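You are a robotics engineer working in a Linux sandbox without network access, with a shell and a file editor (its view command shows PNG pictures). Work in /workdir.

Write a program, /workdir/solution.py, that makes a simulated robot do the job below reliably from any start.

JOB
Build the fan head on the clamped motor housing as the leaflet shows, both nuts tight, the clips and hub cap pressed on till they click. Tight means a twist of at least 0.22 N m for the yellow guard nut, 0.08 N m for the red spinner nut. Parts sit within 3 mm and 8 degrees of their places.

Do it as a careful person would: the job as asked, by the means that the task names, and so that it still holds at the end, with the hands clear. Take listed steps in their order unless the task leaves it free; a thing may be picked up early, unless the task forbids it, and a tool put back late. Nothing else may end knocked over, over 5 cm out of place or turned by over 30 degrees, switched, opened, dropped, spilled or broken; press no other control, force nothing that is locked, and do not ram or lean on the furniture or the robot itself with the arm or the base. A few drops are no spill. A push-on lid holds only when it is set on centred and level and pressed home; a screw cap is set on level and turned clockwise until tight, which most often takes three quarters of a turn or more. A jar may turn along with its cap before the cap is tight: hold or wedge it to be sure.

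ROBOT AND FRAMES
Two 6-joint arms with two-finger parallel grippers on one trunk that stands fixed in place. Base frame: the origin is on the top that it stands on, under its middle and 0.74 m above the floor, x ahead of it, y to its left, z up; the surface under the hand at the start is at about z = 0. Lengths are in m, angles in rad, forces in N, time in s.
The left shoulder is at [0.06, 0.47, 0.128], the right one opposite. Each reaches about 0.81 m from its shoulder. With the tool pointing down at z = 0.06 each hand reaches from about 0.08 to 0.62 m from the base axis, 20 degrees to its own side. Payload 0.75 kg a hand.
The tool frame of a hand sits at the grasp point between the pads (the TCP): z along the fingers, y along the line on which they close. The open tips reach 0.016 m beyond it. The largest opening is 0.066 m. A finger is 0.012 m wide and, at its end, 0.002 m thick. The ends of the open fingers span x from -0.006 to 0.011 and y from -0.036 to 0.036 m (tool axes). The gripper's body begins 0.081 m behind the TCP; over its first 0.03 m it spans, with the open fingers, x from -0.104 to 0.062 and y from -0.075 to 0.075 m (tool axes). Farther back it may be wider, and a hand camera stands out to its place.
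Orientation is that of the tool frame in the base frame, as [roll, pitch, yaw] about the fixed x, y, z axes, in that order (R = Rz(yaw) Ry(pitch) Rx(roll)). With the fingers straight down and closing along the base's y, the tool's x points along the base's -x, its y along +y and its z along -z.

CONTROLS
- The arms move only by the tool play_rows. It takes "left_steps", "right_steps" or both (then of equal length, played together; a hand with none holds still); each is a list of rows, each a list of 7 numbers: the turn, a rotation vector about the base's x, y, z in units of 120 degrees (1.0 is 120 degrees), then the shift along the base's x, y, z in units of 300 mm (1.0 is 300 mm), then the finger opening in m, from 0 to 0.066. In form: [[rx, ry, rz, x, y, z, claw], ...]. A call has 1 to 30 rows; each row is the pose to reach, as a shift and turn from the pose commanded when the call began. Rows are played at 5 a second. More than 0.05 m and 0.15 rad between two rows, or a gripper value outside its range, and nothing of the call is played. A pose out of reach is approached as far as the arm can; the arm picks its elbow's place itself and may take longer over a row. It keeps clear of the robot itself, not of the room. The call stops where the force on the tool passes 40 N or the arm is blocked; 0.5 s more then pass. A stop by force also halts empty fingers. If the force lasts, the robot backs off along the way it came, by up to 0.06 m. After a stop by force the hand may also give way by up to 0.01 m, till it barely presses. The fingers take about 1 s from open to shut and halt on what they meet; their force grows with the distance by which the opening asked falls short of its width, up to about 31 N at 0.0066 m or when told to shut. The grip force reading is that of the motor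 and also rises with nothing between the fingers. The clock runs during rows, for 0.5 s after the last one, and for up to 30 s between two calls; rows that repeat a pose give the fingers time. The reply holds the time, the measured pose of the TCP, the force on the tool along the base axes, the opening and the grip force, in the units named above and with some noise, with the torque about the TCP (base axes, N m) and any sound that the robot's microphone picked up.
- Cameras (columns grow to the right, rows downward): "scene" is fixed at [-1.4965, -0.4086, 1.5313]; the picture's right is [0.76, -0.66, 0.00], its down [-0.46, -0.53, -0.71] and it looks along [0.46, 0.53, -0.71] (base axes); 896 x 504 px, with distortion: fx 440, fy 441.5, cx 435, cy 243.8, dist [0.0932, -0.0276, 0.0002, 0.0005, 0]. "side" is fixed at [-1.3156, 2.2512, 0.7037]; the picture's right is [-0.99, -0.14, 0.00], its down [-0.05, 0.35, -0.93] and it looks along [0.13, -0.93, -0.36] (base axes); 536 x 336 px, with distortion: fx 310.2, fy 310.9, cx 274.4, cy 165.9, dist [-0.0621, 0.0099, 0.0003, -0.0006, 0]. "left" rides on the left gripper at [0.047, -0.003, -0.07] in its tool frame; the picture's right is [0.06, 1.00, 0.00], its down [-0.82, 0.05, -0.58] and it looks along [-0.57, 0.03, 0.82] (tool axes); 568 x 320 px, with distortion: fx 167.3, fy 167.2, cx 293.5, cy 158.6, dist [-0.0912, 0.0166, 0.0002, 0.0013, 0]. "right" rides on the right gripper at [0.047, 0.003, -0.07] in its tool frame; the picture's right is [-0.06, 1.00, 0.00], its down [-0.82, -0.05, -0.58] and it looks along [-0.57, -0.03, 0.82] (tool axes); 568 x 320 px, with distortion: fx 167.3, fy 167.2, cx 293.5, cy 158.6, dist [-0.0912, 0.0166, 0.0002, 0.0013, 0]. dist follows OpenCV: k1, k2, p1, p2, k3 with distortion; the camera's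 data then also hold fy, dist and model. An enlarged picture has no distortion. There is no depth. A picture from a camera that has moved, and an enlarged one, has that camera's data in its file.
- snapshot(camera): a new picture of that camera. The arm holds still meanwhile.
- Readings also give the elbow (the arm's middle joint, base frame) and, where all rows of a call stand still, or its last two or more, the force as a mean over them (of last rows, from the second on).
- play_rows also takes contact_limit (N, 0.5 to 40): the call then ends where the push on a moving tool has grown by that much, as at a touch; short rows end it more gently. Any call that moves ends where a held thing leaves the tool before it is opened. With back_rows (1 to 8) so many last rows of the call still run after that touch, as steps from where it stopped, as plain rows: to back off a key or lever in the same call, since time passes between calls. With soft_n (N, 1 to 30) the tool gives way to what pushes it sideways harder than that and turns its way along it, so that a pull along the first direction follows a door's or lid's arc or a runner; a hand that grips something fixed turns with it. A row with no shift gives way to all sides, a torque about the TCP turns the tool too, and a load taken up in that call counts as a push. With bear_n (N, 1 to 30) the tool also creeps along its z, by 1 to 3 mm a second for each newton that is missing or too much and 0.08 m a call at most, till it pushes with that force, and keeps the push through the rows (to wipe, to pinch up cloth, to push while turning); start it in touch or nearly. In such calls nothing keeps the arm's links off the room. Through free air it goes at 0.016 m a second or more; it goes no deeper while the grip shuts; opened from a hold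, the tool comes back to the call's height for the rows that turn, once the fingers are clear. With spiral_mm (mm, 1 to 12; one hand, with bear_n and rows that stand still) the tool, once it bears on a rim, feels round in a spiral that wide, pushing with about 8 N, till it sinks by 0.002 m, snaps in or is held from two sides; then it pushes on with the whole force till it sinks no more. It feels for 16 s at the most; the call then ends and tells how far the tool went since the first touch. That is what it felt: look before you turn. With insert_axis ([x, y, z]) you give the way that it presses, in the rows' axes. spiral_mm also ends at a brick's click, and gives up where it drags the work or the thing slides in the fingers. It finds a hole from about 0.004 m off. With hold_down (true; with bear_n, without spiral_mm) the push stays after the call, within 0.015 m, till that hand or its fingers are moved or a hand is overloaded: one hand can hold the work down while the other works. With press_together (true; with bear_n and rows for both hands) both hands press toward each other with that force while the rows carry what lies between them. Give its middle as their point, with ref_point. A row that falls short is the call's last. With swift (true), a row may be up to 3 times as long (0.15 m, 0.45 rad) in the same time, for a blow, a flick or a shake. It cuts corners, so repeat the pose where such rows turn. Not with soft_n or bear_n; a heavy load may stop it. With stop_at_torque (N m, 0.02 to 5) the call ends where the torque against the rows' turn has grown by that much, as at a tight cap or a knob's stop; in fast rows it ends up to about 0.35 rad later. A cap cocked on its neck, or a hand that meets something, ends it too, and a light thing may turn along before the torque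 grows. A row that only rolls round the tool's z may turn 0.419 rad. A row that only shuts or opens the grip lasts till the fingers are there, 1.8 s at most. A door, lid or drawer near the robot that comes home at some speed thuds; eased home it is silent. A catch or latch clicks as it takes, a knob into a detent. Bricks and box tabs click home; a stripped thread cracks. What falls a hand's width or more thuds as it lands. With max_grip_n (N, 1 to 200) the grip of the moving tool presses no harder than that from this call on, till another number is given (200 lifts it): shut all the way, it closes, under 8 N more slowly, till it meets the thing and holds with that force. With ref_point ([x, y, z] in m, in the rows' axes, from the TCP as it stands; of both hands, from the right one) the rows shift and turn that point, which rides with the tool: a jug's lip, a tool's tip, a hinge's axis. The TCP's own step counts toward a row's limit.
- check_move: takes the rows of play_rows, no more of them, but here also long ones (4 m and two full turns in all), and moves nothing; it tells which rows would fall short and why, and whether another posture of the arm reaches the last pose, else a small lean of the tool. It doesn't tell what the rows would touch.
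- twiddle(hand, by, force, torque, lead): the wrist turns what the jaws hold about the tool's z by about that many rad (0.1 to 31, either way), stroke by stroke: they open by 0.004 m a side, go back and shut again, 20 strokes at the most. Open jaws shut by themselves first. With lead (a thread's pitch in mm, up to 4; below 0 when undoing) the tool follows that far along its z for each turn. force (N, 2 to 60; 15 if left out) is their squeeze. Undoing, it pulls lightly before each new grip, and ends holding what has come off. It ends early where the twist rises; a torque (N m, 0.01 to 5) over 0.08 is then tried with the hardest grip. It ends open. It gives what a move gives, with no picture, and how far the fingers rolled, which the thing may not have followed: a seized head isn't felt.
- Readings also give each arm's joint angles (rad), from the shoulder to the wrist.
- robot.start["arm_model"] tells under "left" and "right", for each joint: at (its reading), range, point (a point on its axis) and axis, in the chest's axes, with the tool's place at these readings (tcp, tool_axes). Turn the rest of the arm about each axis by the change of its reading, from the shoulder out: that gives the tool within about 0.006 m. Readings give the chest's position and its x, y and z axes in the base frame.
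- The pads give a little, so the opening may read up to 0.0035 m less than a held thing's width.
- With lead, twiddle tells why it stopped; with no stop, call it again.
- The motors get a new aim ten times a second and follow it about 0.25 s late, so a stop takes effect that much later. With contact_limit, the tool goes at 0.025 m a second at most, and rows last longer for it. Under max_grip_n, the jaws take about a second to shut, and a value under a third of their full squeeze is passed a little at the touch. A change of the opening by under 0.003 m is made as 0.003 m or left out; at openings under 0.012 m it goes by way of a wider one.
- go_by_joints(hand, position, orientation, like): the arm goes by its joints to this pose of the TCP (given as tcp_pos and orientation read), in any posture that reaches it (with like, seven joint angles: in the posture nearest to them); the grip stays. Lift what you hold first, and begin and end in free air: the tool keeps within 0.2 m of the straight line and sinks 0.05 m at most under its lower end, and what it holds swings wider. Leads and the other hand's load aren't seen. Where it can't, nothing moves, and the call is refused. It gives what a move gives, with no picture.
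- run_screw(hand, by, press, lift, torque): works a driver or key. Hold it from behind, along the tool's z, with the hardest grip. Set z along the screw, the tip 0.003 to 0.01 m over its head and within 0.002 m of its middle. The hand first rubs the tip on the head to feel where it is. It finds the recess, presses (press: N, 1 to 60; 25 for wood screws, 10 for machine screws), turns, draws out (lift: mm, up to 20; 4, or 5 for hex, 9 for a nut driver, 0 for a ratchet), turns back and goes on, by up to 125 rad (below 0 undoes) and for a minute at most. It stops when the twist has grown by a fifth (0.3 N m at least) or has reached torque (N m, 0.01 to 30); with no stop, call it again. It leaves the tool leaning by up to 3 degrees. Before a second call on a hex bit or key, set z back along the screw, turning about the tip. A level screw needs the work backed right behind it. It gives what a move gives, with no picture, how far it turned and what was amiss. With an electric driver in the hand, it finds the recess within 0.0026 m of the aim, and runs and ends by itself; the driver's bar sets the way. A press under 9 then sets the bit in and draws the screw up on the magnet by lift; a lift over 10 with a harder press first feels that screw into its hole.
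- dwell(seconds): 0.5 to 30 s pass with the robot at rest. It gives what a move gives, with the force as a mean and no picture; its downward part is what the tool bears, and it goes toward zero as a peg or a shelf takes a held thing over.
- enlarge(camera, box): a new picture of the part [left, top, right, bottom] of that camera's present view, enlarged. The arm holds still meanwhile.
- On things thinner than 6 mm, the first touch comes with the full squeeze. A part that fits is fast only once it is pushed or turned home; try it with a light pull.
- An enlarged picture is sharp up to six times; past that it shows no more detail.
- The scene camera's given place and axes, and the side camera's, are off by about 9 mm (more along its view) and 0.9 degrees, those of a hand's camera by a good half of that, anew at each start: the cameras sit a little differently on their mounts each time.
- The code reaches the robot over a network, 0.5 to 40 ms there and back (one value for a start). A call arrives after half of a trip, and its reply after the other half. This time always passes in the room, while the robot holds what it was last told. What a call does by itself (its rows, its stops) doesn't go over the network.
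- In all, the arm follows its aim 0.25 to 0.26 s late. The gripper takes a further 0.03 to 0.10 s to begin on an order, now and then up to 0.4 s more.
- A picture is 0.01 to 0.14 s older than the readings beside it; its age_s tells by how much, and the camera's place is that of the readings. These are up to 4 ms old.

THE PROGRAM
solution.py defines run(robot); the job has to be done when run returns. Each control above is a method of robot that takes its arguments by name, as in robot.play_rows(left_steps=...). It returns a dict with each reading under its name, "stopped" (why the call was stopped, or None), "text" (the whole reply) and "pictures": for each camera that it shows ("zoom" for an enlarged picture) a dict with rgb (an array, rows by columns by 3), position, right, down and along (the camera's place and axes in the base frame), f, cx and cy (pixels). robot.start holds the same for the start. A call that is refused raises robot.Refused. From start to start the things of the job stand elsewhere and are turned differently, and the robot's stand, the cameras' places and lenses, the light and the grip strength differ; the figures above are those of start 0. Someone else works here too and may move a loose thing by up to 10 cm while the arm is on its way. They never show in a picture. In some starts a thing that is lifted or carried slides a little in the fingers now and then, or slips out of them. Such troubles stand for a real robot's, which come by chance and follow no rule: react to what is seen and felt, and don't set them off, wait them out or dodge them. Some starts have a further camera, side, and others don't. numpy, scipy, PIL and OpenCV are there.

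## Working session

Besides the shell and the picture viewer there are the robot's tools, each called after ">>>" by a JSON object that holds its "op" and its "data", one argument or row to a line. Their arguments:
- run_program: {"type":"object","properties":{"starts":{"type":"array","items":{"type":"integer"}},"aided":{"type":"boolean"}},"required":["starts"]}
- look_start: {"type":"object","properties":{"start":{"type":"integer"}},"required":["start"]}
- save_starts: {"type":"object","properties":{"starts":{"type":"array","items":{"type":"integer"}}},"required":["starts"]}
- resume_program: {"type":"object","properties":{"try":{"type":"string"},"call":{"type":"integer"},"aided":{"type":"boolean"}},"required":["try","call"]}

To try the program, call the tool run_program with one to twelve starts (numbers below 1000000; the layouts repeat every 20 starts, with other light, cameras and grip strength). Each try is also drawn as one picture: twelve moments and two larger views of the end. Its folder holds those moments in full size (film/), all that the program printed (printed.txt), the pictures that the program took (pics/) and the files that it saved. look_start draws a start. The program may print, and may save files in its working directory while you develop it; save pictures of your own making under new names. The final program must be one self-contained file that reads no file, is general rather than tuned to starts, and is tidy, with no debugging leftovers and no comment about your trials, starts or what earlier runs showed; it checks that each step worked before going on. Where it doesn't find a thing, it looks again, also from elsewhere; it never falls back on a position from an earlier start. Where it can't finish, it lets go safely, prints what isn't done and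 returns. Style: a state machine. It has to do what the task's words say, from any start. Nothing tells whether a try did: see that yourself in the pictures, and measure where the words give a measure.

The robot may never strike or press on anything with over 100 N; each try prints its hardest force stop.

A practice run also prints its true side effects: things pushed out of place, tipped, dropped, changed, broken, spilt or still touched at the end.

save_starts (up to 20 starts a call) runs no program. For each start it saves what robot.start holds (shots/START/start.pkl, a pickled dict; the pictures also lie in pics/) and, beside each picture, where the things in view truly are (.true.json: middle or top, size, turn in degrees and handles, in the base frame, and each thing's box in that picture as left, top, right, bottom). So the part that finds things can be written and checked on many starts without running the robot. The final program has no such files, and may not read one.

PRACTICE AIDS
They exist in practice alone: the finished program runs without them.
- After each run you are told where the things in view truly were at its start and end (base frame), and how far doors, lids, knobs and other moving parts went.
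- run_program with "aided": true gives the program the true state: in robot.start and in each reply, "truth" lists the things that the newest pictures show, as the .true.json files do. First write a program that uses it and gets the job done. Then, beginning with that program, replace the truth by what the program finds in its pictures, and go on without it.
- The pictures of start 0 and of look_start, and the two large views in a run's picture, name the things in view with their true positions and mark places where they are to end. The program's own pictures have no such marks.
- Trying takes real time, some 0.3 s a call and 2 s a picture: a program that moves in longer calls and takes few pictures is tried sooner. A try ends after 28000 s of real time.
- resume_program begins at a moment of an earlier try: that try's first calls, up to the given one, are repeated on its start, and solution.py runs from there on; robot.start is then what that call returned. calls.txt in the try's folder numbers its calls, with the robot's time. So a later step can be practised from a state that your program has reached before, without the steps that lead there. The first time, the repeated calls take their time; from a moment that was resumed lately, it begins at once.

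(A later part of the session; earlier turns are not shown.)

```bash
cd /workdir; mkdir -p dev; cat > dev/lay.py <<'E'
import json,glob,pickle
for s in range(20):
    T={}
    for f in sorted(glob.glob(f'shots/{s}/pics/*.true.json')):
        for t in json.load(open(f))['things']:
            T[(t['name'],tuple(t['centre']))]=t
    d=pickle.load(open(f'shots/{s}/start.pkl','rb'))
    print('START',s,list(d['pictures']),d['left_tcp_pos'],d['right_tcp_pos'],d['left_orientation'],d['right_orientation'],d['arm_model']['left']['point'][1],d['arm_model']['right']['point'][1], d['chest position'], d['pictures']['left']['f'], d['pictures']['left']['rgb'].shape)
    for k,t in T.items(): print('   ',t['name'],t['centre'],t['size'],t['yaw'],t['tilt'])
E
python3 dev/lay.py
```

```text
START 0 ['scene', 'right', 'left', 'side'] [0.3377, 0.1077, 0.2471] [0.3029, -0.1837, 0.249] [3.133, -0.009, -3.142] [-3.137, -0.007, -3.14] [0.06, 0.47, 0.0] [0.06, -0.47, 0.0] [-0.0001, 0.0, 0.128] 167.3 (320, 568, 3)
    fan motor [0.172, 0.04, 0.039] [0.028, 0.022, 0.077] -120.0 0
    grey rear guard [0.197, 0.201, 0.022] [0.194, 0.194, 0.044] -83.0 0
    teal rotor [0.411, 0.19, 0.01] [0.142, 0.143, 0.02] -17.0 0
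    white front guard [0.16, -0.195, 0.026] [0.194, 0.194, 0.051] -71.0 0
    yellow guard nut [0.415, 0.37, 0.007] [0.053, 0.053, 0.013] -16.0 0
    red spinner nut [0.337, -0.046, 0.008] [0.025, 0.025, 0.015] 29.0 0
    teal hub cap [0.432, -0.279, 0.007] [0.043, 0.043, 0.014] 96.0 0
    blue guard clip [0.391, -0.005, 0.007] [0.015, 0.015, 0.014] -27.0 0
    blue guard clip [0.453, -0.337, 0.007] [0.015, 0.015, 0.014] -107.0 0
    blue guard clip [0.349, -0.168, 0.007] [0.015, 0.015, 0.014] -59.0 0
    blue guard clip [0.432, -0.156, 0.007] [0.015, 0.015, 0.014] -179.0 0
    leaflet [0.584, -0.14, 0.133] [0.42, 0.193, 0.265] -90.0 0
START 1 ['scene', 'right', 'left', 'side'] [0.2837, 0.0619, 0.291] [0.3317, -0.2553, 0.2489] [3.13, -0.007, 3.14] [-3.133, -0.007, -3.14] [0.06, 0.47, 0.0] [0.06, -0.47, 0.0] [-0.0, 0.0001, 0.1279] 167.3 (320, 568, 3)
    fan motor [0.221, -0.032, 0.039] [0.028, 0.022, 0.077] 127.0 0
    grey rear guard [0.24, 0.143, 0.022] [0.194, 0.194, 0.044] -76.0 0
    teal rotor [0.569, 0.231, 0.01] [0.142, 0.143, 0.02] -126.0 0
    white front guard [0.359, -0.245, 0.026] [0.194, 0.194, 0.051] -91.0 0
    yellow guard nut [0.181, 0.32, 0.007] [0.053, 0.053, 0.013] -59.0 0
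    red spinner nut [0.401, -0.033, 0.008] [0.025, 0.025, 0.015] -134.0 0
    teal hub cap [0.205, -0.397, 0.007] [0.043, 0.043, 0.014] -150.0 0
    blue guard clip [0.216, -0.16, 0.007] [0.015, 0.015, 0.014] 131.0 0
    blue guard clip [0.453, -0.113, 0.007] [0.015, 0.015, 0.014] 19.0 0
    blue guard clip [0.495, -0.226, 0.007] [0.015, 0.015, 0.014] -46.0 0
    blue guard clip [0.336, -0.436, 0.007] [0.015, 0.015, 0.014] -74.0 0
    leaflet [0.634, -0.14, 0.133] [0.42, 0.193, 0.265] -90.0 0
START 2 ['scene', 'right', 'left', 'side'] [0.2867, 0.0493, 0.2914] [0.3388, -0.246, 0.2699] [3.138, -0.002, -3.141] [-3.135, -0.007, 3.141] [0.06, 0.47, 0.0] [0.06, -0.47, 0.0] [0.0002, -0.0001, 0.1281] 167.3 (320, 568, 3)
    fan motor [0.288, 0.03, 0.039] [0.028, 0.022, 0.077] -92.0 0
    grey rear guard [0.325, 0.212, 0.022] [0.194, 0.194, 0.044] -80.0 0
    teal rotor [0.568, 0.205, 0.01] [0.142, 0.143, 0.02] -68.0 0
    white front guard [0.24, -0.183, 0.026] [0.194, 0.194, 0.051] -105.0 0
    yellow guard nut [0.383, 0.406, 0.007] [0.053, 0.053, 0.013] 177.0 0
    red spinner nut [0.475, 0.024, 0.008] [0.025, 0.025, 0.015] 63.0 0
    teal hub cap [0.249, -0.384, 0.007] [0.043, 0.043, 0.014] 146.0 0
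    blue guard clip [0.27, 0.071, 0.007] [0.015, 0.015, 0.014] 153.0 0
    blue guard clip [0.375, -0.337, 0.007] [0.015, 0.015, 0.014] -163.0 0
    blue guard clip [0.441, -0.107, 0.007] [0.015, 0.015, 0.014] 149.0 0
    blue guard clip [0.37, -0.442, 0.007] [0.015, 0.015, 0.014] 129.0 0
    leaflet [0.631, -0.196, 0.133] [0.42, 0.193, 0.265] -88.0 0
START 3 ['scene', 'right', 'left', 'side'] [0.3537, 0.2231, 0.249] [0.2777, -0.0847, 0.2741] [3.136, -0.009, 3.14] [-3.131, -0.005, -3.142] [0.06, 0.47, 0.0] [0.06, -0.47, 0.0] [-0.0001, -0.0001, 0.128] 167.3 (320, 568, 3)
    fan motor [0.353, 0.388, 0.039] [0.028, 0.022, 0.077] 150.0 0
    grey rear guard [0.198, 0.183, 0.022] [0.194, 0.194, 0.044] -85.0 0
    teal rotor [0.416, 0.208, 0.01] [0.142, 0.143, 0.02] -64.0 0
    white front guard [0.213, -0.157, 0.026] [0.194, 0.194, 0.051] 158.0 0
    yellow guard nut [0.507, 0.358, 0.007] [0.053, 0.053, 0.013] 177.0 0
    red spinner nut [0.489, 0.03, 0.008] [0.025, 0.025, 0.015] -97.0 0
    teal hub cap [0.424, -0.381, 0.007] [0.043, 0.043, 0.014] 108.0 0
    blue guard clip [0.41, -0.084, 0.007] [0.015, 0.015, 0.014] 87.0 0
    blue guard clip [0.392, -0.161, 0.007] [0.015, 0.015, 0.014] 151.0 0
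    blue guard clip [0.218, 0.048, 0.007] [0.015, 0.015, 0.014] -102.0 0
    blue guard clip [0.456, -0.129, 0.007] [0.015, 0.015, 0.014] -9.0 0
    leaflet [0.634, -0.09, 0.133] [0.42, 0.193, 0.265] -90.0 0
START 4 ['scene', 'right', 'left', 'side'] [0.3395, 0.1017, 0.247] [0.3105, -0.1711, 0.2827] [3.131, -0.009, 3.14] [-3.133, -0.005, 3.141] [0.06, 0.47, 0.0] [0.06, -0.47, 0.0] [-0.0001, -0.0001, 0.128] 167.3 (320, 568, 3)
    fan motor [0.462, -0.025, 0.039] [0.028, 0.022, 0.077] 42.0 0
    grey rear guard [0.214, 0.227, 0.022] [0.194, 0.194, 0.044] -33.0 0
    teal rotor [0.541, 0.232, 0.01] [0.142, 0.143, 0.02] 170.0 0
    white front guard [0.218, -0.223, 0.026] [0.194, 0.194, 0.051] -162.0 0
    yellow guard nut [0.436, 0.392, 0.007] [0.053, 0.053, 0.013] -71.0 0
    red spinner nut [0.448, -0.292, 0.008] [0.025, 0.025, 0.015] 6.0 0
    teal hub cap [0.489, -0.399, 0.007] [0.043, 0.043, 0.014] 29.0 0
    blue guard clip [0.298, -0.055, 0.007] [0.015, 0.015, 0.014] 24.0 0
    blue guard clip [0.416, 0.08, 0.007] [0.015, 0.015, 0.014] -32.0 0
    blue guard clip [0.36, -0.385, 0.007] [0.015, 0.015, 0.014] -150.0 0
    leaflet [0.634, -0.09, 0.133] [0.42, 0.193, 0.265] -90.0 0
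START 5 ['scene', 'right', 'left', 'side'] [0.3071, 0.1768, 0.2487] [0.3406, -0.0959, 0.2468] [3.133, -0.007, 3.14] [-3.131, -0.009, -3.139] [0.06, 0.47, 0.0] [0.06, -0.47, 0.0] [-0.0, -0.0001, 0.128] 167.3 (320, 568, 3)
    fan motor [0.38, 0.286, 0.039] [0.028, 0.022, 0.077] -108.0 0
    grey rear guard [0.206, 0.245, 0.022] [0.194, 0.194, 0.044] -71.0 0
    teal rotor [0.535, 0.348, 0.01] [0.142, 0.143, 0.02] -6.0 0
    white front guard [0.329, -0.136, 0.026] [0.194, 0.194, 0.051] -79.0 0
    yellow guard nut [0.4, 0.183, 0.007] [0.053, 0.053, 0.013] -46.0 0
    red spinner nut [0.381, 0.023, 0.008] [0.025, 0.025, 0.015] -96.0 0
    teal hub cap [0.419, -0.382, 0.007] [0.043, 0.043, 0.014] 97.0 0
    blue guard clip [0.341, 0.042, 0.007] [0.015, 0.015, 0.014] 23.0 0
    blue guard clip [0.403, -0.322, 0.007] [0.015, 0.015, 0.014] -4.0 0
    leaflet [0.58, -0.06, 0.133] [0.42, 0.193, 0.265] -89.0 0
START 6 ['scene', 'right', 'left', 'side'] [0.3041, 0.1814, 0.2484] [0.3351, -0.1149, 0.2477] [3.133, -0.007, 3.14] [-3.131, -0.007, -3.142] [0.06, 0.47, 0.0] [0.06, -0.47, 0.0] [0.0, 0.0001, 0.128] 167.3 (320, 568, 3)
    fan motor [0.388, 0.262, 0.039] [0.028, 0.022, 0.077] 109.0 0
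    grey rear guard [0.178, 0.159, 0.022] [0.194, 0.194, 0.044] 0.0 0
    teal rotor [0.522, 0.259, 0.01] [0.142, 0.143, 0.02] -150.0 0
    white front guard [0.253, -0.174, 0.026] [0.194, 0.194, 0.051] 68.0 0
    yellow guard nut [0.49, 0.404, 0.007] [0.053, 0.053, 0.013] -171.0 0
    red spinner nut [0.458, -0.158, 0.008] [0.025, 0.025, 0.015] -112.0 0
    teal hub cap [0.248, -0.396, 0.007] [0.043, 0.043, 0.014] -152.0 0
    blue guard clip [0.435, -0.005, 0.007] [0.015, 0.015, 0.014] 117.0 0
    blue guard clip [0.474, 0.064, 0.007] [0.015, 0.015, 0.014] -28.0 0
    blue guard clip [0.389, 0.012, 0.007] [0.015, 0.015, 0.014] -105.0 0
    leaflet [0.636, -0.089, 0.133] [0.42, 0.193, 0.265] -90.0 0
START 7 ['scene', 'right', 'left', 'side'] [0.3155, 0.1619, 0.2485] [0.3215, -0.1485, 0.2844] [3.133, -0.007, 3.14] [-3.131, -0.009, -3.14] [0.06, 0.47, 0.0] [0.06, -0.47, 0.0] [-0.0001, 0.0, 0.128] 167.3 (320, 568, 3)
    fan motor [0.29, 0.359, 0.039] [0.028, 0.022, 0.077] -180.0 0
    grey rear guard [0.209, 0.167, 0.022] [0.194, 0.194, 0.044] -54.0 0
    teal rotor [0.457, 0.248, 0.01] [0.142, 0.143, 0.02] -96.0 0
    white front guard [0.132, -0.203, 0.026] [0.194, 0.194, 0.051] 4.0 0
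    yellow guard nut [0.445, 0.392, 0.007] [0.053, 0.053, 0.013] -98.0 0
    red spinner nut [0.493, -0.095, 0.008] [0.025, 0.025, 0.015] 39.0 0
    teal hub cap [0.296, -0.428, 0.007] [0.043, 0.043, 0.014] -153.0 0
    blue guard clip [0.487, -0.275, 0.007] [0.015, 0.015, 0.014] -97.0 0
    blue guard clip [0.418, -0.332, 0.007] [0.015, 0.015, 0.014] 162.0 0
    blue guard clip [0.372, -0.184, 0.007] [0.015, 0.015, 0.014] -31.0 0
    leaflet [0.634, -0.14, 0.133] [0.42, 0.193, 0.265] -90.0 0
START 8 ['scene', 'right', 'left', 'side'] [0.3101, 0.1722, 0.2486] [0.2591, -0.1294, 0.2968] [3.133, -0.007, 3.141] [-3.135, -0.007, -3.14] [0.06, 0.47, 0.0] [0.06, -0.47, 0.0] [-0.0001, 0.0001, 0.128] 167.3 (320, 568, 3)
    fan motor [0.481, 0.32, 0.039] [0.028, 0.022, 0.077] 31.0 0
    grey rear guard [0.191, 0.078, 0.022] [0.194, 0.194, 0.044] 159.0 0
    teal rotor [0.554, 0.215, 0.01] [0.142, 0.143, 0.02] 92.0 0
    white front guard [0.282, -0.198, 0.026] [0.194, 0.194, 0.051] -120.0 0
    yellow guard nut [0.318, 0.33, 0.007] [0.053, 0.053, 0.013] -160.0 0
    red spinner nut [0.442, -0.374, 0.008] [0.025, 0.025, 0.015] 125.0 0
    teal hub cap [0.302, -0.368, 0.007] [0.043, 0.043, 0.014] 86.0 0
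    blue guard clip [0.479, -0.415, 0.007] [0.015, 0.015, 0.014] 85.0 0
    blue guard clip [0.488, 0.016, 0.007] [0.015, 0.015, 0.014] -146.0 0
    blue guard clip [0.511, -0.263, 0.007] [0.015, 0.015, 0.014] 44.0 0
START 9 ['scene', 'right', 'left', 'side'] [0.3358, 0.1146, 0.2469] [0.323, -0.1459, 0.2483] [3.13, -0.009, -3.141] [-3.133, -0.007, -3.14] [0.06, 0.47, 0.0] [0.06, -0.47, 0.0] [0.0, -0.0, 0.1281] 167.3 (320, 568, 3)
    fan motor [0.344, 0.05, 0.039] [0.028, 0.022, 0.077] 173.0 0
    grey rear guard [0.048, 0.168, 0.022] [0.194, 0.194, 0.044] -179.0 0
    teal rotor [0.473, 0.181, 0.01] [0.142, 0.143, 0.02] -10.0 0
    white front guard [0.159, -0.273, 0.026] [0.194, 0.194, 0.051] -86.0 0
    yellow guard nut [0.369, 0.422, 0.007] [0.053, 0.053, 0.013] 76.0 0
    red spinner nut [0.385, -0.054, 0.008] [0.025, 0.025, 0.015] -4.0 0
    teal hub cap [0.379, -0.373, 0.007] [0.043, 0.043, 0.014] 162.0 0
    blue guard clip [0.347, -0.1, 0.007] [0.015, 0.015, 0.014] 98.0 0
    blue guard clip [0.323, -0.136, 0.007] [0.015, 0.015, 0.014] -11.0 0
    blue guard clip [0.287, -0.137, 0.007] [0.015, 0.015, 0.014] -120.0 0
    blue guard clip [0.44, -0.272, 0.007] [0.015, 0.015, 0.014] 82.0 0
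    leaflet [0.584, -0.14, 0.133] [0.42, 0.193, 0.265] -90.0 0
START 10 ['scene', 'right', 'left', 'side'] [0.3182, 0.1574, 0.2481] [0.3242, -0.1432, 0.2866] [3.133, -0.007, 3.14] [-3.133, -0.007, 3.141] [0.06, 0.47, 0.0] [0.06, -0.47, 0.0] [-0.0002, 0.0, 0.128] 167.3 (320, 568, 3)
    fan motor [0.49, -0.003, 0.039] [0.028, 0.022, 0.077] 136.0 0
    grey rear guard [0.244, 0.22, 0.022] [0.194, 0.194, 0.044] -79.0 0
    teal rotor [0.561, 0.224, 0.01] [0.142, 0.143, 0.02] -83.0 0
    white front guard [0.325, -0.198, 0.026] [0.194, 0.194, 0.051] -79.0 0
    yellow guard nut [0.516, 0.405, 0.007] [0.053, 0.053, 0.013] 178.0 0
    red spinner nut [0.438, 0.168, 0.008] [0.025, 0.025, 0.015] 23.0 0
    teal hub cap [0.483, -0.331, 0.007] [0.043, 0.043, 0.014] 8.0 0
    blue guard clip [0.44, -0.422, 0.007] [0.015, 0.015, 0.014] -66.0 0
    blue guard clip [0.474, -0.182, 0.007] [0.015, 0.015, 0.014] -64.0 0
    blue guard clip [0.414, 0.083, 0.007] [0.015, 0.015, 0.014] -3.0 0
    leaflet [0.634, -0.09, 0.133] [0.42, 0.193, 0.265] -90.0 0
START 11 ['scene', 'right', 'left', 'side'] [0.3452, 0.0783, 0.2472] [0.3021, -0.185, 0.2489] [3.133, -0.009, 3.14] [-3.136, -0.007, -3.14] [0.06, 0.47, 0.0] [0.06, -0.47, 0.0] [-0.0003, 0.0, 0.1282] 167.3 (320, 568, 3)
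    fan motor [0.53, -0.084, 0.039] [0.028, 0.022, 0.077] 143.0 0
    grey rear guard [0.279, 0.212, 0.022] [0.194, 0.194, 0.044] -10.0 0
    teal rotor [0.584, 0.239, 0.01] [0.142, 0.143, 0.02] 63.0 0
    white front guard [0.365, -0.201, 0.026] [0.194, 0.194, 0.051] 3.0 0
    yellow guard nut [0.541, 0.427, 0.007] [0.053, 0.053, 0.013] 150.0 0
    red spinner nut [0.547, -0.003, 0.008] [0.025, 0.025, 0.015] 67.0 0
    teal hub cap [0.53, -0.405, 0.007] [0.043, 0.043, 0.014] -147.0 0
    blue guard clip [0.515, 0.089, 0.007] [0.015, 0.015, 0.014] -123.0 0
    blue guard clip [0.459, -0.33, 0.007] [0.015, 0.015, 0.014] 117.0 0
    blue guard clip [0.464, 0.031, 0.007] [0.015, 0.015, 0.014] -170.0 0
    blue guard clip [0.283, -0.333, 0.007] [0.015, 0.015, 0.014] 106.0 0
    leaflet [0.685, -0.085, 0.133] [0.42, 0.193, 0.265] -90.0 0
START 12 ['scene', 'right', 'left', 'side'] [0.3349, 0.1166, 0.2714] [0.3298, -0.1303, 0.2475] [3.133, -0.007, 3.138] [-3.131, -0.007, -3.141] [0.06, 0.47, 0.0] [0.06, -0.47, 0.0] [0.0001, -0.0001, 0.1281] 167.3 (320, 568, 3)
    fan motor [0.454, -0.064, 0.039] [0.028, 0.022, 0.077] 60.0 0
    grey rear guard [0.209, 0.134, 0.022] [0.194, 0.194, 0.044] 171.0 0
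    teal rotor [0.519, 0.248, 0.01] [0.142, 0.143, 0.02] 62.0 0
    white front guard [0.178, -0.19, 0.026] [0.194, 0.194, 0.051] -99.0 0
    yellow guard nut [0.317, 0.325, 0.007] [0.053, 0.053, 0.013] 152.0 0
    red spinner nut [0.484, 0.097, 0.008] [0.025, 0.025, 0.015] 134.0 0
    teal hub cap [0.434, -0.24, 0.007] [0.043, 0.043, 0.014] -138.0 0
    blue guard clip [0.382, -0.305, 0.007] [0.015, 0.015, 0.014] 130.0 0
    blue guard clip [0.21, -0.406, 0.007] [0.015, 0.015, 0.014] 113.0 0
    blue guard clip [0.367, -0.23, 0.007] [0.015, 0.015, 0.014] 87.0 0
    blue guard clip [0.431, 0.07, 0.007] [0.015, 0.015, 0.014] -72.0 0
    leaflet [0.634, -0.14, 0.133] [0.42, 0.193, 0.265] -90.0 0
START 13 ['scene', 'right', 'left', 'side'] [0.3413, 0.0952, 0.2466] [0.3032, -0.1831, 0.249] [3.131, -0.009, 3.138] [-3.136, -0.005, -3.14] [0.06, 0.47, 0.0] [0.06, -0.47, 0.0] [0.0001, -0.0001, 0.1282] 167.3 (320, 568, 3)
    fan motor [0.304, -0.118, 0.039] [0.028, 0.022, 0.077] -56.0 0
    grey rear guard [0.109, 0.214, 0.022] [0.194, 0.194, 0.044] -65.0 0
    teal rotor [0.349, 0.25, 0.01] [0.142, 0.143, 0.02] 87.0 0
    white front guard [0.006, -0.2, 0.026] [0.194, 0.194, 0.051] -131.0 0
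    yellow guard nut [0.251, 0.41, 0.007] [0.053, 0.053, 0.013] -136.0 0
    red spinner nut [0.321, -0.169, 0.008] [0.025, 0.025, 0.015] 176.0 0
    teal hub cap [0.235, -0.299, 0.007] [0.043, 0.043, 0.014] 8.0 0
    blue guard clip [0.353, -0.085, 0.007] [0.015, 0.015, 0.014] 151.0 0
    blue guard clip [0.309, -0.273, 0.007] [0.015, 0.015, 0.014] -129.0 0
    blue guard clip [0.311, -0.319, 0.007] [0.015, 0.015, 0.014] 171.0 0
    leaflet [0.484, -0.14, 0.133] [0.42, 0.193, 0.265] -90.0 0
START 14 ['scene', 'right', 'left', 'side'] [0.2766, 0.0878, 0.2783] [0.319, -0.1543, 0.2484] [3.129, -0.005, 3.14] [-3.131, -0.007, -3.142] [0.06, 0.47, 0.0] [0.06, -0.47, 0.0] [0.0, -0.0001, 0.1279] 167.3 (320, 568, 3)
    fan motor [0.611, 0.182, 0.039] [0.028, 0.022, 0.077] -144.0 0
    grey rear guard [0.272, 0.248, 0.022] [0.194, 0.194, 0.044] -103.0 0
    teal rotor [0.519, 0.405, 0.01] [0.142, 0.143, 0.02] 73.0 0
    white front guard [0.257, -0.195, 0.026] [0.194, 0.194, 0.051] -70.0 0
    yellow guard nut [0.486, 0.045, 0.007] [0.053, 0.053, 0.013] -117.0 0
    red spinner nut [0.465, -0.227, 0.008] [0.025, 0.025, 0.015] -83.0 0
    teal hub cap [0.441, -0.441, 0.007] [0.043, 0.043, 0.014] -30.0 0
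    blue guard clip [0.419, -0.331, 0.007] [0.015, 0.015, 0.014] -46.0 0
    blue guard clip [0.494, -0.282, 0.007] [0.015, 0.015, 0.014] -28.0 0
    blue guard clip [0.555, -0.299, 0.007] [0.015, 0.015, 0.014] -82.0 0
    blue guard clip [0.344, -0.365, 0.007] [0.015, 0.015, 0.014] -33.0 0
    leaflet [0.681, -0.149, 0.133] [0.42, 0.193, 0.265] -91.0 0
START 15 ['scene', 'right', 'left', 'side'] [0.3221, 0.1483, 0.2796] [0.3128, -0.1661, 0.2482] [3.133, -0.007, 3.142] [-3.133, -0.009, -3.14] [0.06, 0.47, 0.0] [0.06, -0.47, 0.0] [-0.0, -0.0002, 0.1282] 167.3 (320, 568, 3)
    fan motor [0.455, 0.017, 0.039] [0.028, 0.022, 0.077] -98.0 0
    grey rear guard [0.238, 0.252, 0.022] [0.194, 0.194, 0.044] 21.0 0
    teal rotor [0.512, 0.233, 0.01] [0.142, 0.143, 0.02] 71.0 0
    white front guard [0.211, -0.185, 0.026] [0.194, 0.194, 0.051] -74.0 0
    yellow guard nut [0.368, 0.429, 0.007] [0.053, 0.053, 0.013] -18.0 0
    red spinner nut [0.404, -0.281, 0.008] [0.025, 0.025, 0.015] -86.0 0
    teal hub cap [0.332, -0.424, 0.007] [0.043, 0.043, 0.014] 49.0 0
    blue guard clip [0.385, 0.072, 0.007] [0.015, 0.015, 0.014] 11.0 0
    blue guard clip [0.428, -0.099, 0.007] [0.015, 0.015, 0.014] 23.0 0
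    blue guard clip [0.387, 0.163, 0.007] [0.015, 0.015, 0.014] 178.0 0
    blue guard clip [0.408, -0.234, 0.007] [0.015, 0.015, 0.014] 24.0 0
    leaflet [0.634, -0.09, 0.133] [0.42, 0.193, 0.265] -90.0 0
START 16 ['scene', 'right', 'left', 'side'] [0.3243, 0.143, 0.2478] [0.273, -0.0991, 0.2848] [3.133, -0.007, 3.14] [-3.129, -0.006, -3.141] [0.06, 0.47, 0.0] [0.06, -0.47, 0.0] [-0.0, -0.0001, 0.1281] 167.3 (320, 568, 3)
    fan motor [0.364, 0.306, 0.039] [0.028, 0.022, 0.077] -113.0 0
    grey rear guard [0.203, 0.284, 0.022] [0.194, 0.194, 0.044] -77.0 0
    teal rotor [0.448, 0.178, 0.01] [0.142, 0.143, 0.02] -70.0 0
    white front guard [0.232, -0.223, 0.026] [0.194, 0.194, 0.051] 17.0 0
    yellow guard nut [0.477, 0.382, 0.007] [0.053, 0.053, 0.013] 138.0 0
    red spinner nut [0.418, -0.018, 0.008] [0.025, 0.025, 0.015] 141.0 0
    teal hub cap [0.434, -0.318, 0.007] [0.043, 0.043, 0.014] 43.0 0
    blue guard clip [0.276, 0.084, 0.007] [0.015, 0.015, 0.014] 78.0 0
    blue guard clip [0.38, -0.178, 0.007] [0.015, 0.015, 0.014] -15.0 0
    blue guard clip [0.352, -0.015, 0.007] [0.015, 0.015, 0.014] -147.0 0
    blue guard clip [0.233, -0.409, 0.007] [0.015, 0.015, 0.014] -91.0 0
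    leaflet [0.584, -0.14, 0.133] [0.42, 0.193, 0.265] -90.0 0
START 17 ['scene', 'right', 'left', 'side'] [0.3482, 0.0666, 0.247] [0.3327, -0.2542, 0.2844] [3.129, -0.007, 3.14] [-3.135, -0.005, -3.14] [0.06, 0.47, 0.0] [0.06, -0.47, 0.0] [-0.0001, -0.0, 0.1281] 167.3 (320, 568, 3)
    fan motor [0.394, -0.029, 0.039] [0.028, 0.022, 0.077] -106.0 0
    grey rear guard [0.203, 0.115, 0.022] [0.194, 0.194, 0.044] -156.0 0
    teal rotor [0.508, 0.133, 0.01] [0.142, 0.143, 0.02] 172.0 0
    white front guard [0.055, -0.208, 0.026] [0.194, 0.194, 0.051] -88.0 0
    yellow guard nut [0.334, 0.302, 0.007] [0.053, 0.053, 0.013] -2.0 0
    red spinner nut [0.372, -0.206, 0.008] [0.025, 0.025, 0.015] -132.0 0
    teal hub cap [0.207, -0.488, 0.007] [0.043, 0.043, 0.014] -36.0 0
    blue guard clip [0.253, -0.161, 0.007] [0.015, 0.015, 0.014] 133.0 0
    blue guard clip [0.389, -0.098, 0.007] [0.015, 0.015, 0.014] 3.0 0
    blue guard clip [0.343, -0.395, 0.007] [0.015, 0.015, 0.014] 148.0 0
    blue guard clip [0.193, -0.339, 0.007] [0.015, 0.015, 0.014] 84.0 0
    leaflet [0.534, -0.19, 0.133] [0.42, 0.193, 0.265] -90.0 0
START 18 ['scene', 'right', 'left', 'side'] [0.3463, 0.2354, 0.2488] [0.3358, -0.113, 0.2473] [3.133, -0.009, 3.14] [-3.131, -0.007, -3.141] [0.06, 0.47, 0.0] [0.06, -0.47, 0.0] [-0.0, -0.0001, 0.1281] 167.3 (320, 568, 3)
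    fan motor [0.415, 0.39, 0.039] [0.028, 0.022, 0.077] 44.0 0
    grey rear guard [0.288, 0.213, 0.022] [0.194, 0.194, 0.044] -97.0 0
    teal rotor [0.517, 0.262, 0.01] [0.142, 0.143, 0.02] -84.0 0
    white front guard [0.166, -0.23, 0.026] [0.194, 0.194, 0.051] 13.0 0
    yellow guard nut [0.277, 0.421, 0.007] [0.053, 0.053, 0.013] -39.0 0
    red spinner nut [0.403, -0.145, 0.008] [0.025, 0.025, 0.015] 63.0 0
    teal hub cap [0.332, -0.286, 0.007] [0.043, 0.043, 0.014] -61.0 0
    blue guard clip [0.441, 0.096, 0.007] [0.015, 0.015, 0.014] 147.0 0
    blue guard clip [0.427, -0.267, 0.007] [0.015, 0.015, 0.014] -120.0 0
    blue guard clip [0.385, -0.024, 0.007] [0.015, 0.015, 0.014] 102.0 0
    blue guard clip [0.473, -0.217, 0.007] [0.015, 0.015, 0.014] 154.0 0
    leaflet [0.62, -0.101, 0.133] [0.42, 0.193, 0.265] -89.0 0
START 19 ['scene', 'right', 'left', 'side'] [0.3502, 0.2295, 0.2493] [0.3473, -0.0693, 0.2463] [3.136, -0.007, 3.14] [-3.131, -0.01, -3.14] [0.06, 0.47, 0.0] [0.06, -0.47, 0.0] [0.0002, -0.0001, 0.1278] 167.3 (320, 568, 3)
    fan motor [0.495, -0.229, 0.039] [0.028, 0.022, 0.077] -172.0 0
    grey rear guard [0.171, 0.189, 0.022] [0.194, 0.194, 0.044] 126.0 0
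    teal rotor [0.464, 0.28, 0.01] [0.142, 0.143, 0.02] -47.0 0
    white front guard [0.175, -0.151, 0.026] [0.194, 0.194, 0.051] -78.0 0
    yellow guard nut [0.366, 0.475, 0.007] [0.053, 0.053, 0.013] 47.0 0
    red spinner nut [0.472, -0.074, 0.008] [0.025, 0.025, 0.015] 118.0 0
    teal hub cap [0.382, -0.245, 0.007] [0.043, 0.043, 0.014] 50.0 0
    blue guard clip [0.421, 0.107, 0.007] [0.015, 0.015, 0.014] -16.0 0
    blue guard clip [0.373, -0.072, 0.007] [0.015, 0.015, 0.014] 31.0 0
    blue guard clip [0.498, -0.295, 0.007] [0.015, 0.015, 0.014] -66.0 0
    blue guard clip [0.491, 0.083, 0.007] [0.015, 0.015, 0.014] -44.0 0
    leaflet [0.634, -0.09, 0.133] [0.42, 0.193, 0.265] -90.0 0
```

```bash
cd /workdir; cat > dev/mont.py <<'E'
import pickle,numpy as np,cv2
for g in range(4):
    rows=[]
    for s in range(g*5,g*5+5):
        d=pickle.load(open(f'shots/{s}/start.pkl','rb'))
        P=d['pictures']
        a=np.hstack([P['right']['rgb'],P['left']['rgb']]).copy()
        cv2.putText(a,str(s),(5,25),0,0.8,(255,255,0),2)
        rows.append(a)
    cv2.imwrite(f'dev/m{g}.png',np.vstack(rows)[:,:,::-1])
E
python3 dev/mont.py
```

```text
(no output)
```

View /workdir/dev/m0.png

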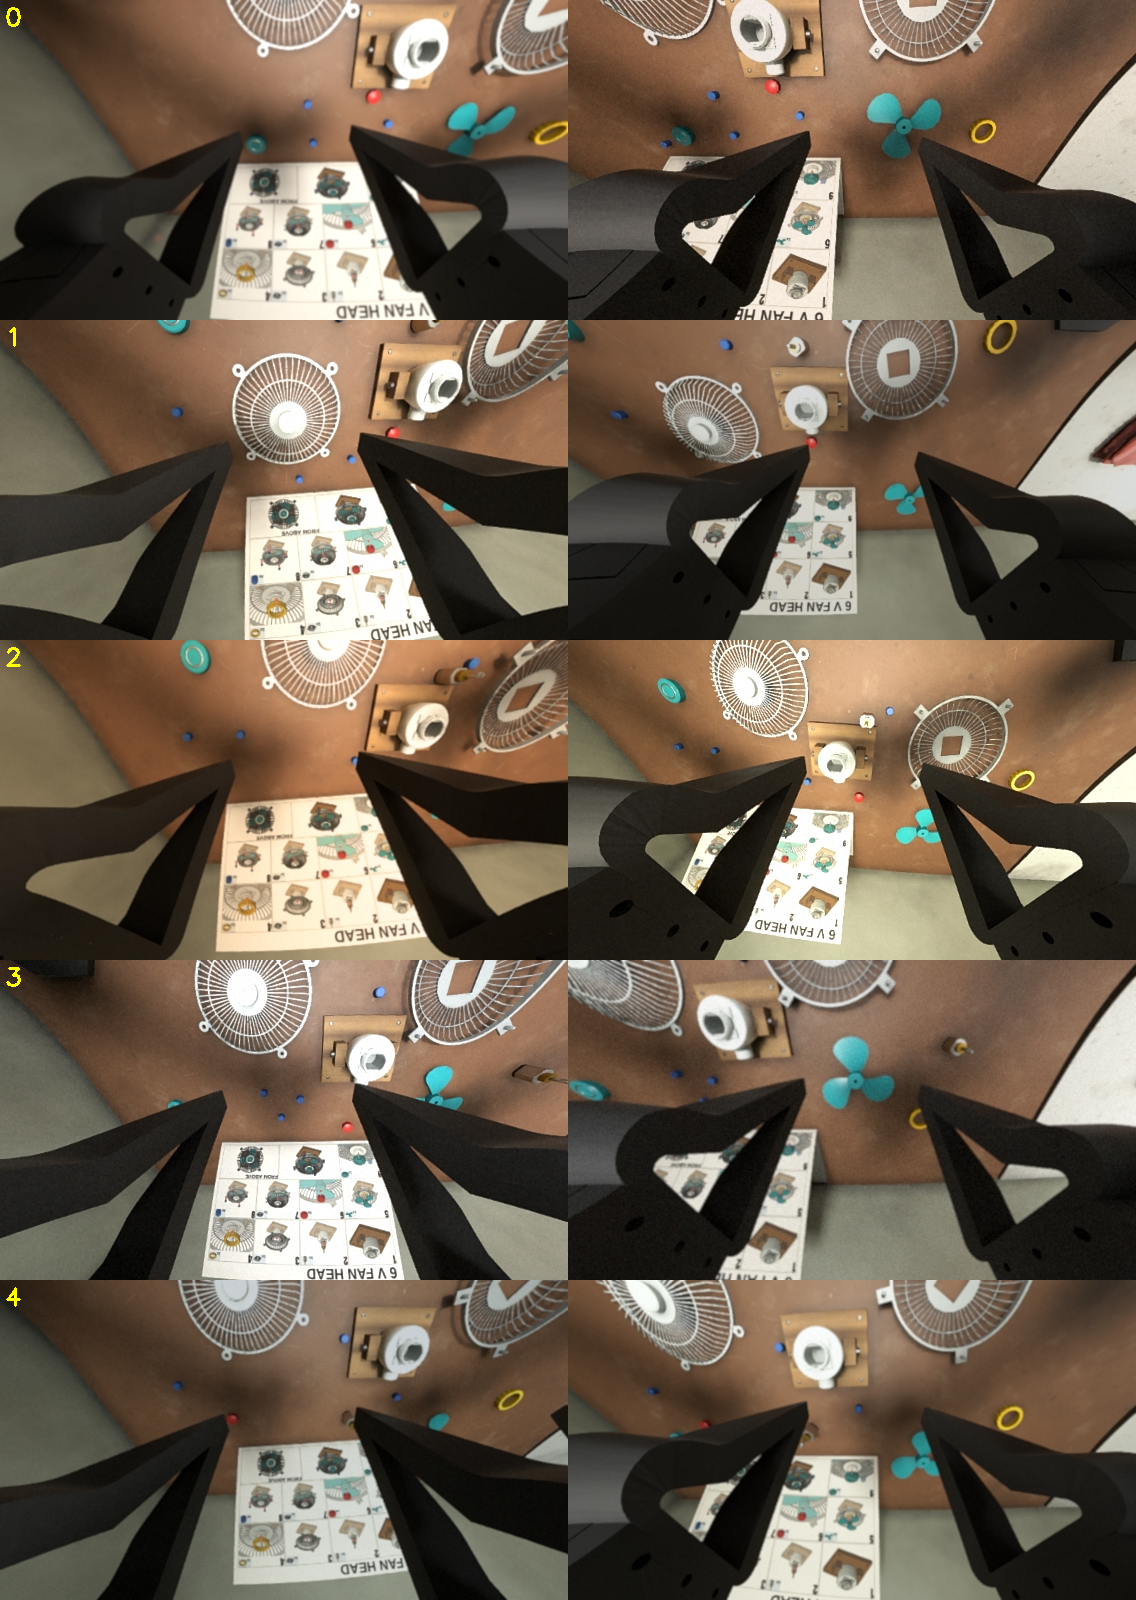

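```bash
cd /workdir; cat > solution.py <<'E'
import numpy as np, cv2
from scipy.spatial.transform import Rotation as Rot
def save(n,p):
    cv2.imwrite(n+'.png',p['rgb'][:,:,::-1])
    print(n,{k:(v if k!='rgb' else v.shape) for k,v in p.items()})
def run(robot):
    r=robot.enlarge(camera='right',box=[200,150,440,320]); print(r['text']); print(r.keys())
    save('z0',r['pictures']['zoom'])
    r=robot.play_rows(right_steps=[[0,0,0,0.02*i/10,0.03*i/10,0.02*i/10,0.066] for i in range(1,11)]); print(r['text']); print(r.keys(), r['pictures'].keys())
    r=robot.snapshot(camera='right'); print(r['text'])
    for i,b in enumerate([[220,160,330,240],[290,160,400,240],[220,220,330,310],[290,220,400,310]]):
        r=robot.enlarge(camera='right',box=b)
        save(f'z{i+1}',r['pictures']['zoom'])
    r=robot.enlarge(camera='scene',box=[660,150,820,290])
    save('zs',r['pictures']['zoom'])
    r=robot.enlarge(camera='side',box=[60,95,170,165])
    save('zd',r['pictures']['zoom'])
E
```

```text
(no output)
```

>>> {"op": "run_program", "data": {
  "starts": [4],
  "aided": true
}}

```text
start 4: the program ran to its end; ended at 3 s after 9 calls; force stops 0; side effects: none; picture: runs/002_start4/film.png
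truly, at the start (base frame, m): fan motor middle [0.462, -0.025, 0.039], turned 42.0 degrees; grey rear guard middle [0.214, 0.227, 0.022], turned -33.0 degrees; teal rotor middle [0.541, 0.232, 0.01], turned 170.0 degrees; white front guard middle [0.218, -0.223, 0.026], turned -162.0 degrees; yellow guard nut middle [0.436, 0.392, 0.007], turned -71.0 degrees; red spinner nut middle [0.448, -0.292, 0.008], turned 6.0 degrees; teal hub cap middle [0.489, -0.399, 0.007], turned 29.0 degrees; blue guard clip middle [0.298, -0.055, 0.007], turned 24.0 degrees; blue guard clip middle [0.416, 0.08, 0.007], turned -32.0 degrees; blue guard clip middle [0.36, -0.385, 0.007], turned -150.0 degrees; leaflet middle [0.634, -0.09, 0.133], turned -90.0 degrees
truly, at the end (base frame, m): fan motor middle [0.462, -0.025, 0.039], turned 42.0 degrees; grey rear guard middle [0.214, 0.227, 0.022], turned -33.0 degrees; teal rotor middle [0.541, 0.232, 0.01], turned 170.0 degrees; white front guard middle [0.218, -0.223, 0.026], turned -162.0 degrees; yellow guard nut middle [0.436, 0.392, 0.007], turned -71.0 degrees; red spinner nut middle [0.448, -0.292, 0.008], turned 6.0 degrees; teal hub cap middle [0.489, -0.399, 0.007], turned 29.0 degrees; blue guard clip middle [0.298, -0.055, 0.007], turned 24.0 degrees; blue guard clip middle [0.416, 0.08, 0.007], turned -32.0 degrees; blue guard clip middle [0.36, -0.385, 0.007], turned -150.0 degrees; leaflet middle [0.634, -0.09, 0.133], turned -90.0 degrees
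]
right_orientation: [-3.138, -0.003, 3.141]
right_contact_force: [-8.8, -10.7, -9.0]
right_wrist_torque: [0.15, -0.18, -0.02]
right_grip_width: 0.0659
right_gripper_force: 0.1
right_joint angles: [0.874, 0.168, 0.0, 1.145, 0.002, 1.833, 0.873]
right_elbow: [0.13, -0.386, 0.414]
right joints allow a turn about the tool's z of: [2.094, -3.84]
chest position: [-0.0001, -0.0001, 0.128]
chest axes: [[1.0, 0.0, 0.0], [0.0, 1.0, 0.0], [0.0, 0.0, 1.0]]
dict_keys(['stopped', 'text', 'time', 'left_tcp_pos', 'left_orientation', 'left_contact_force', 'left_wrist_torque', 'left_grip_width', 'left_gripper_force', 'left_joint angles', 'left_elbow', 'right_tcp_pos', 'right_orientation', 'right_contact_force', 'right_wrist_torque', 'right_grip_width', 'right_gripper_force', 'right_joint angles', 'right_elbow', "right joints allow a turn about the tool's z of", 'chest position', 'chest axes', 'truth', 'pictures']) dict_keys([])
taken
z1 {'position': array([ 0.2687, -0.1614,  0.3618]), 'right': array([ 0.0595,  0.9982, -0.0031]), 'down': array([ 0.818 , -0.047 ,  0.5733]), 'along': array([ 0.5721, -0.0366, -0.8193]), 'f': 639.7, 'cx': 359.0, 'cy': -5.4, 'age_s': 0.089, 'rgb': (319, 568, 3)}
z2 {'position': array([ 0.2687, -0.1614,  0.3618]), 'right': array([ 0.0595,  0.9982, -0.0031]), 'down': array([ 0.818 , -0.047 ,  0.5733]), 'along': array([ 0.5721, -0.0366, -0.8193]), 'f': 629.8, 'cx': 79.0, 'cy': -5.4, 'age_s': 0.095, 'rgb': (319, 568, 3)}
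z3 {'position': array([ 0.2687, -0.1614,  0.3618]), 'right': array([ 0.0595,  0.9982, -0.0031]), 'down': array([ 0.818 , -0.047 ,  0.5733]), 'along': array([ 0.5721, -0.0366, -0.8193]), 'f': 515.3, 'cx': 348.1, 'cy': -192.0, 'age_s': 0.078, 'rgb': (319, 568, 3)}
z4 {'position': array([ 0.2687, -0.1614,  0.3618]), 'right': array([ 0.0595,  0.9982, -0.0031]), 'down': array([ 0.818 , -0.047 ,  0.5733]), 'along': array([ 0.5721, -0.0366, -0.8193]), 'f': 505.8, 'cx': 112.3, 'cy': -188.1, 'age_s': 0.085, 'rgb': (319, 568, 3)}
zs {'position': array([0.0579, 1.9983, 1.3914]), 'right': array([-0.8593,  0.5115,  0.    ]), 'down': array([ 0.3172,  0.5328, -0.7845]), 'along': array([-0.4013, -0.6741, -0.6201]), 'f': 1622.6, 'cx': -638.4, 'cy': 338.5, 'age_s': 0.065, 'rgb': (506, 896, 3)}
zd {'position': array([-1.7844,  2.91  ,  0.6602]), 'right': array([-0.9191, -0.3941,  0.    ]), 'down': array([-0.084,  0.196, -0.977]), 'along': array([ 0.385 , -0.8979, -0.2133]), 'f': 1984.9, 'cx': 1021.4, 'cy': 336.1, 'age_s': 0.088, 'rgb': (332, 536, 3)}
```

```bash
cd /workdir; ls -R runs/002_start4 | head -60; cat runs/002_start4/calls.txt; head -60 runs/002_start4/printed.txt; cd runs/002_start4; python3 -c "
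import cv2,numpy as np
a=[cv2.rotate(cv2.imread(f'z{i}.png'),cv2.ROTATE_180) for i in (4,3,2,1)]
cv2.imwrite('/workdir/dev/a.png',cv2.resize(np.vstack([np.hstack(a[:2]),np.hstack(a[2:])]),None,fx=1.5,fy=1.5,interpolation=cv2.INTER_CUBIC))"
```

```text
runs/002_start4:
calls.txt
film
film.png
pics
printed.txt
solution.py
z0.png
z1.png
z2.png
z3.png
z4.png
zd.png
zs.png

runs/002_start4/film:
00_0s.png
01_0s.png
02_0s.png
03_0s.png
04_0s.png
05_0s.png
06_3s.png
07_3s.png
08_3s.png
09_3s.png
10_3s.png
11_3s.png

runs/002_start4/pics:
000_left.json
000_left.png
000_right.json
000_right.png
000_scene.json
000_scene.png
000_side.json
000_side.png
001_zoom.json
001_zoom.png
003_right.json
003_right.png
004_zoom.json
004_zoom.png
005_zoom.json
005_zoom.png
006_zoom.json
006_zoom.png
007_zoom.json
007_zoom.png
008_zoom.json
008_zoom.png
009_zoom.json
009_zoom.png
1 0.1 s enlarge
2 2.6 s play_rows
3 2.7 s snapshot
4 2.7 s enlarge
5 2.7 s enlarge
6 2.8 s enlarge
7 2.8 s enlarge
8 2.9 s enlarge
9 3.0 s enlarge
1.66 times; it has an f, cx and cy of its own
dict_keys(['stopped', 'text', '1.66 times; it has an f, cx and cy of its own', 'truth', 'pictures'])
z0 {'position': array([ 0.2642, -0.1674,  0.3542]), 'right': array([ 0.0593,  0.9982, -0.0088]), 'down': array([ 0.8199, -0.0437,  0.5709]), 'along': array([ 0.5694, -0.0411, -0.821 ]), 'f': 278.0, 'cx': 233.4, 'cy': 15.3, 'age_s': 0.069, 'rgb': (319, 568, 3)}
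time: 2.6
left_tcp_pos: [0.3392, 0.102, 0.2476]
left_orientation: [3.129, -0.011, 3.14]
left_contact_force: [-6.8, 8.1, -6.9]
left_wrist_torque: [-0.19, -0.21, 0.0]
left_grip_width: 0.0659
left_gripper_force: 0.0
left_joint angles: [0.922, 0.403, 0.0, 0.942, 0.002, 1.812, 0.92]
left_elbow: [0.1639, 0.3331, 0.3808]
right_tcp_pos: [0.3156, -0.1648, 0.2907]
right_orientation: [-3.138, -0.003, 3.141]
right_contact_force: [-8.8, -10.7, -9.0]
right_wrist_torque: [0.15, -0.18, -0.02]
right_grip_width: 0.0659
right_gripper_force: 0.1
right_joint angles: [0.874, 0.168, 0.0, 1.145, 0.002, 1.833, 0.873]
right_elbow: [0.13, -0.386, 0.414]
right joints allow a turn about the tool's z of: [2.094, -3.84]
chest position: [-0.0001, -0.0001, 0.128]
chest axes: [[1.0, 0.0, 0.0], [0.0, 1.0, 0.0], [0.0, 0.0, 1.0]]
dict_keys(['stopped', 'text', 'time', 'left_tcp_pos', 'left_orientation', 'left_contact_force', 'left_wrist_torque', 'left_grip_width', 'left_gripper_force', 'left_joint angles', 'left_elbow', 'right_tcp_pos', 'right_orientation', 'right_contact_force', 'right_wrist_torque', 'right_grip_width', 'right_gripper_force', 'right_joint angles', 'right_elbow', "right joints allow a turn about the tool's z of", 'chest position', 'chest axes', 'truth', 'pictures']) dict_keys([])
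taken
z1 {'position': array([ 0.2687, -0.1614,  0.3618]), 'right': array([ 0.0595,  0.9982, -0.0031]), 'down': array([ 0.818 , -0.047 ,  0.5733]), 'along': array([ 0.5721, -0.0366, -0.8193]), 'f': 639.7, 'cx': 359.0, 'cy': -5.4, 'age_s': 0.089, 'rgb': (319, 568, 3)}
z2 {'position': array([ 0.2687, -0.1614,  0.3618]), 'right': array([ 0.0595,  0.9982, -0.0031]), 'down': array([ 0.818 , -0.047 ,  0.5733]), 'along': array([ 0.5721, -0.0366, -0.8193]), 'f': 629.8, 'cx': 79.0, 'cy': -5.4, 'age_s': 0.095, 'rgb': (319, 568, 3)}
z3 {'position': array([ 0.2687, -0.1614,  0.3618]), 'right': array([ 0.0595,  0.9982, -0.0031]), 'down': array([ 0.818 , -0.047 ,  0.5733]), 'along': array([ 0.5721, -0.0366, -0.8193]), 'f': 515.3, 'cx': 348.1, 'cy': -192.0, 'age_s': 0.078, 'rgb': (319, 568, 3)}
z4 {'position': array([ 0.2687, -0.1614,  0.3618]), 'right': array([ 0.0595,  0.9982, -0.0031]), 'down': array([ 0.818 , -0.047 ,  0.5733]), 'along': array([ 0.5721, -0.0366, -0.8193]), 'f': 505.8, 'cx': 112.3, 'cy': -188.1, 'age_s': 0.085, 'rgb': (319, 568, 3)}
zs {'position': array([0.0579, 1.9983, 1.3914]), 'right': array([-0.8593,  0.5115,  0.    ]), 'down': array([ 0.3172,  0.5328, -0.7845]), 'along': array([-0.4013, -0.6741, -0.6201]), 'f': 1622.6, 'cx': -638.4, 'cy': 338.5, 'age_s': 0.065, 'rgb': (506, 896, 3)}
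zd {'position': array([-1.7844,  2.91  ,  0.6602]), 'right': array([-0.9191, -0.3941,  0.    ]), 'down': array([-0.084,  0.196, -0.977]), 'along': array([ 0.385 , -0.8979, -0.2133]), 'f': 1984.9, 'cx': 1021.4, 'cy': 336.1, 'age_s': 0.088, 'rgb': (332, 536, 3)}
```

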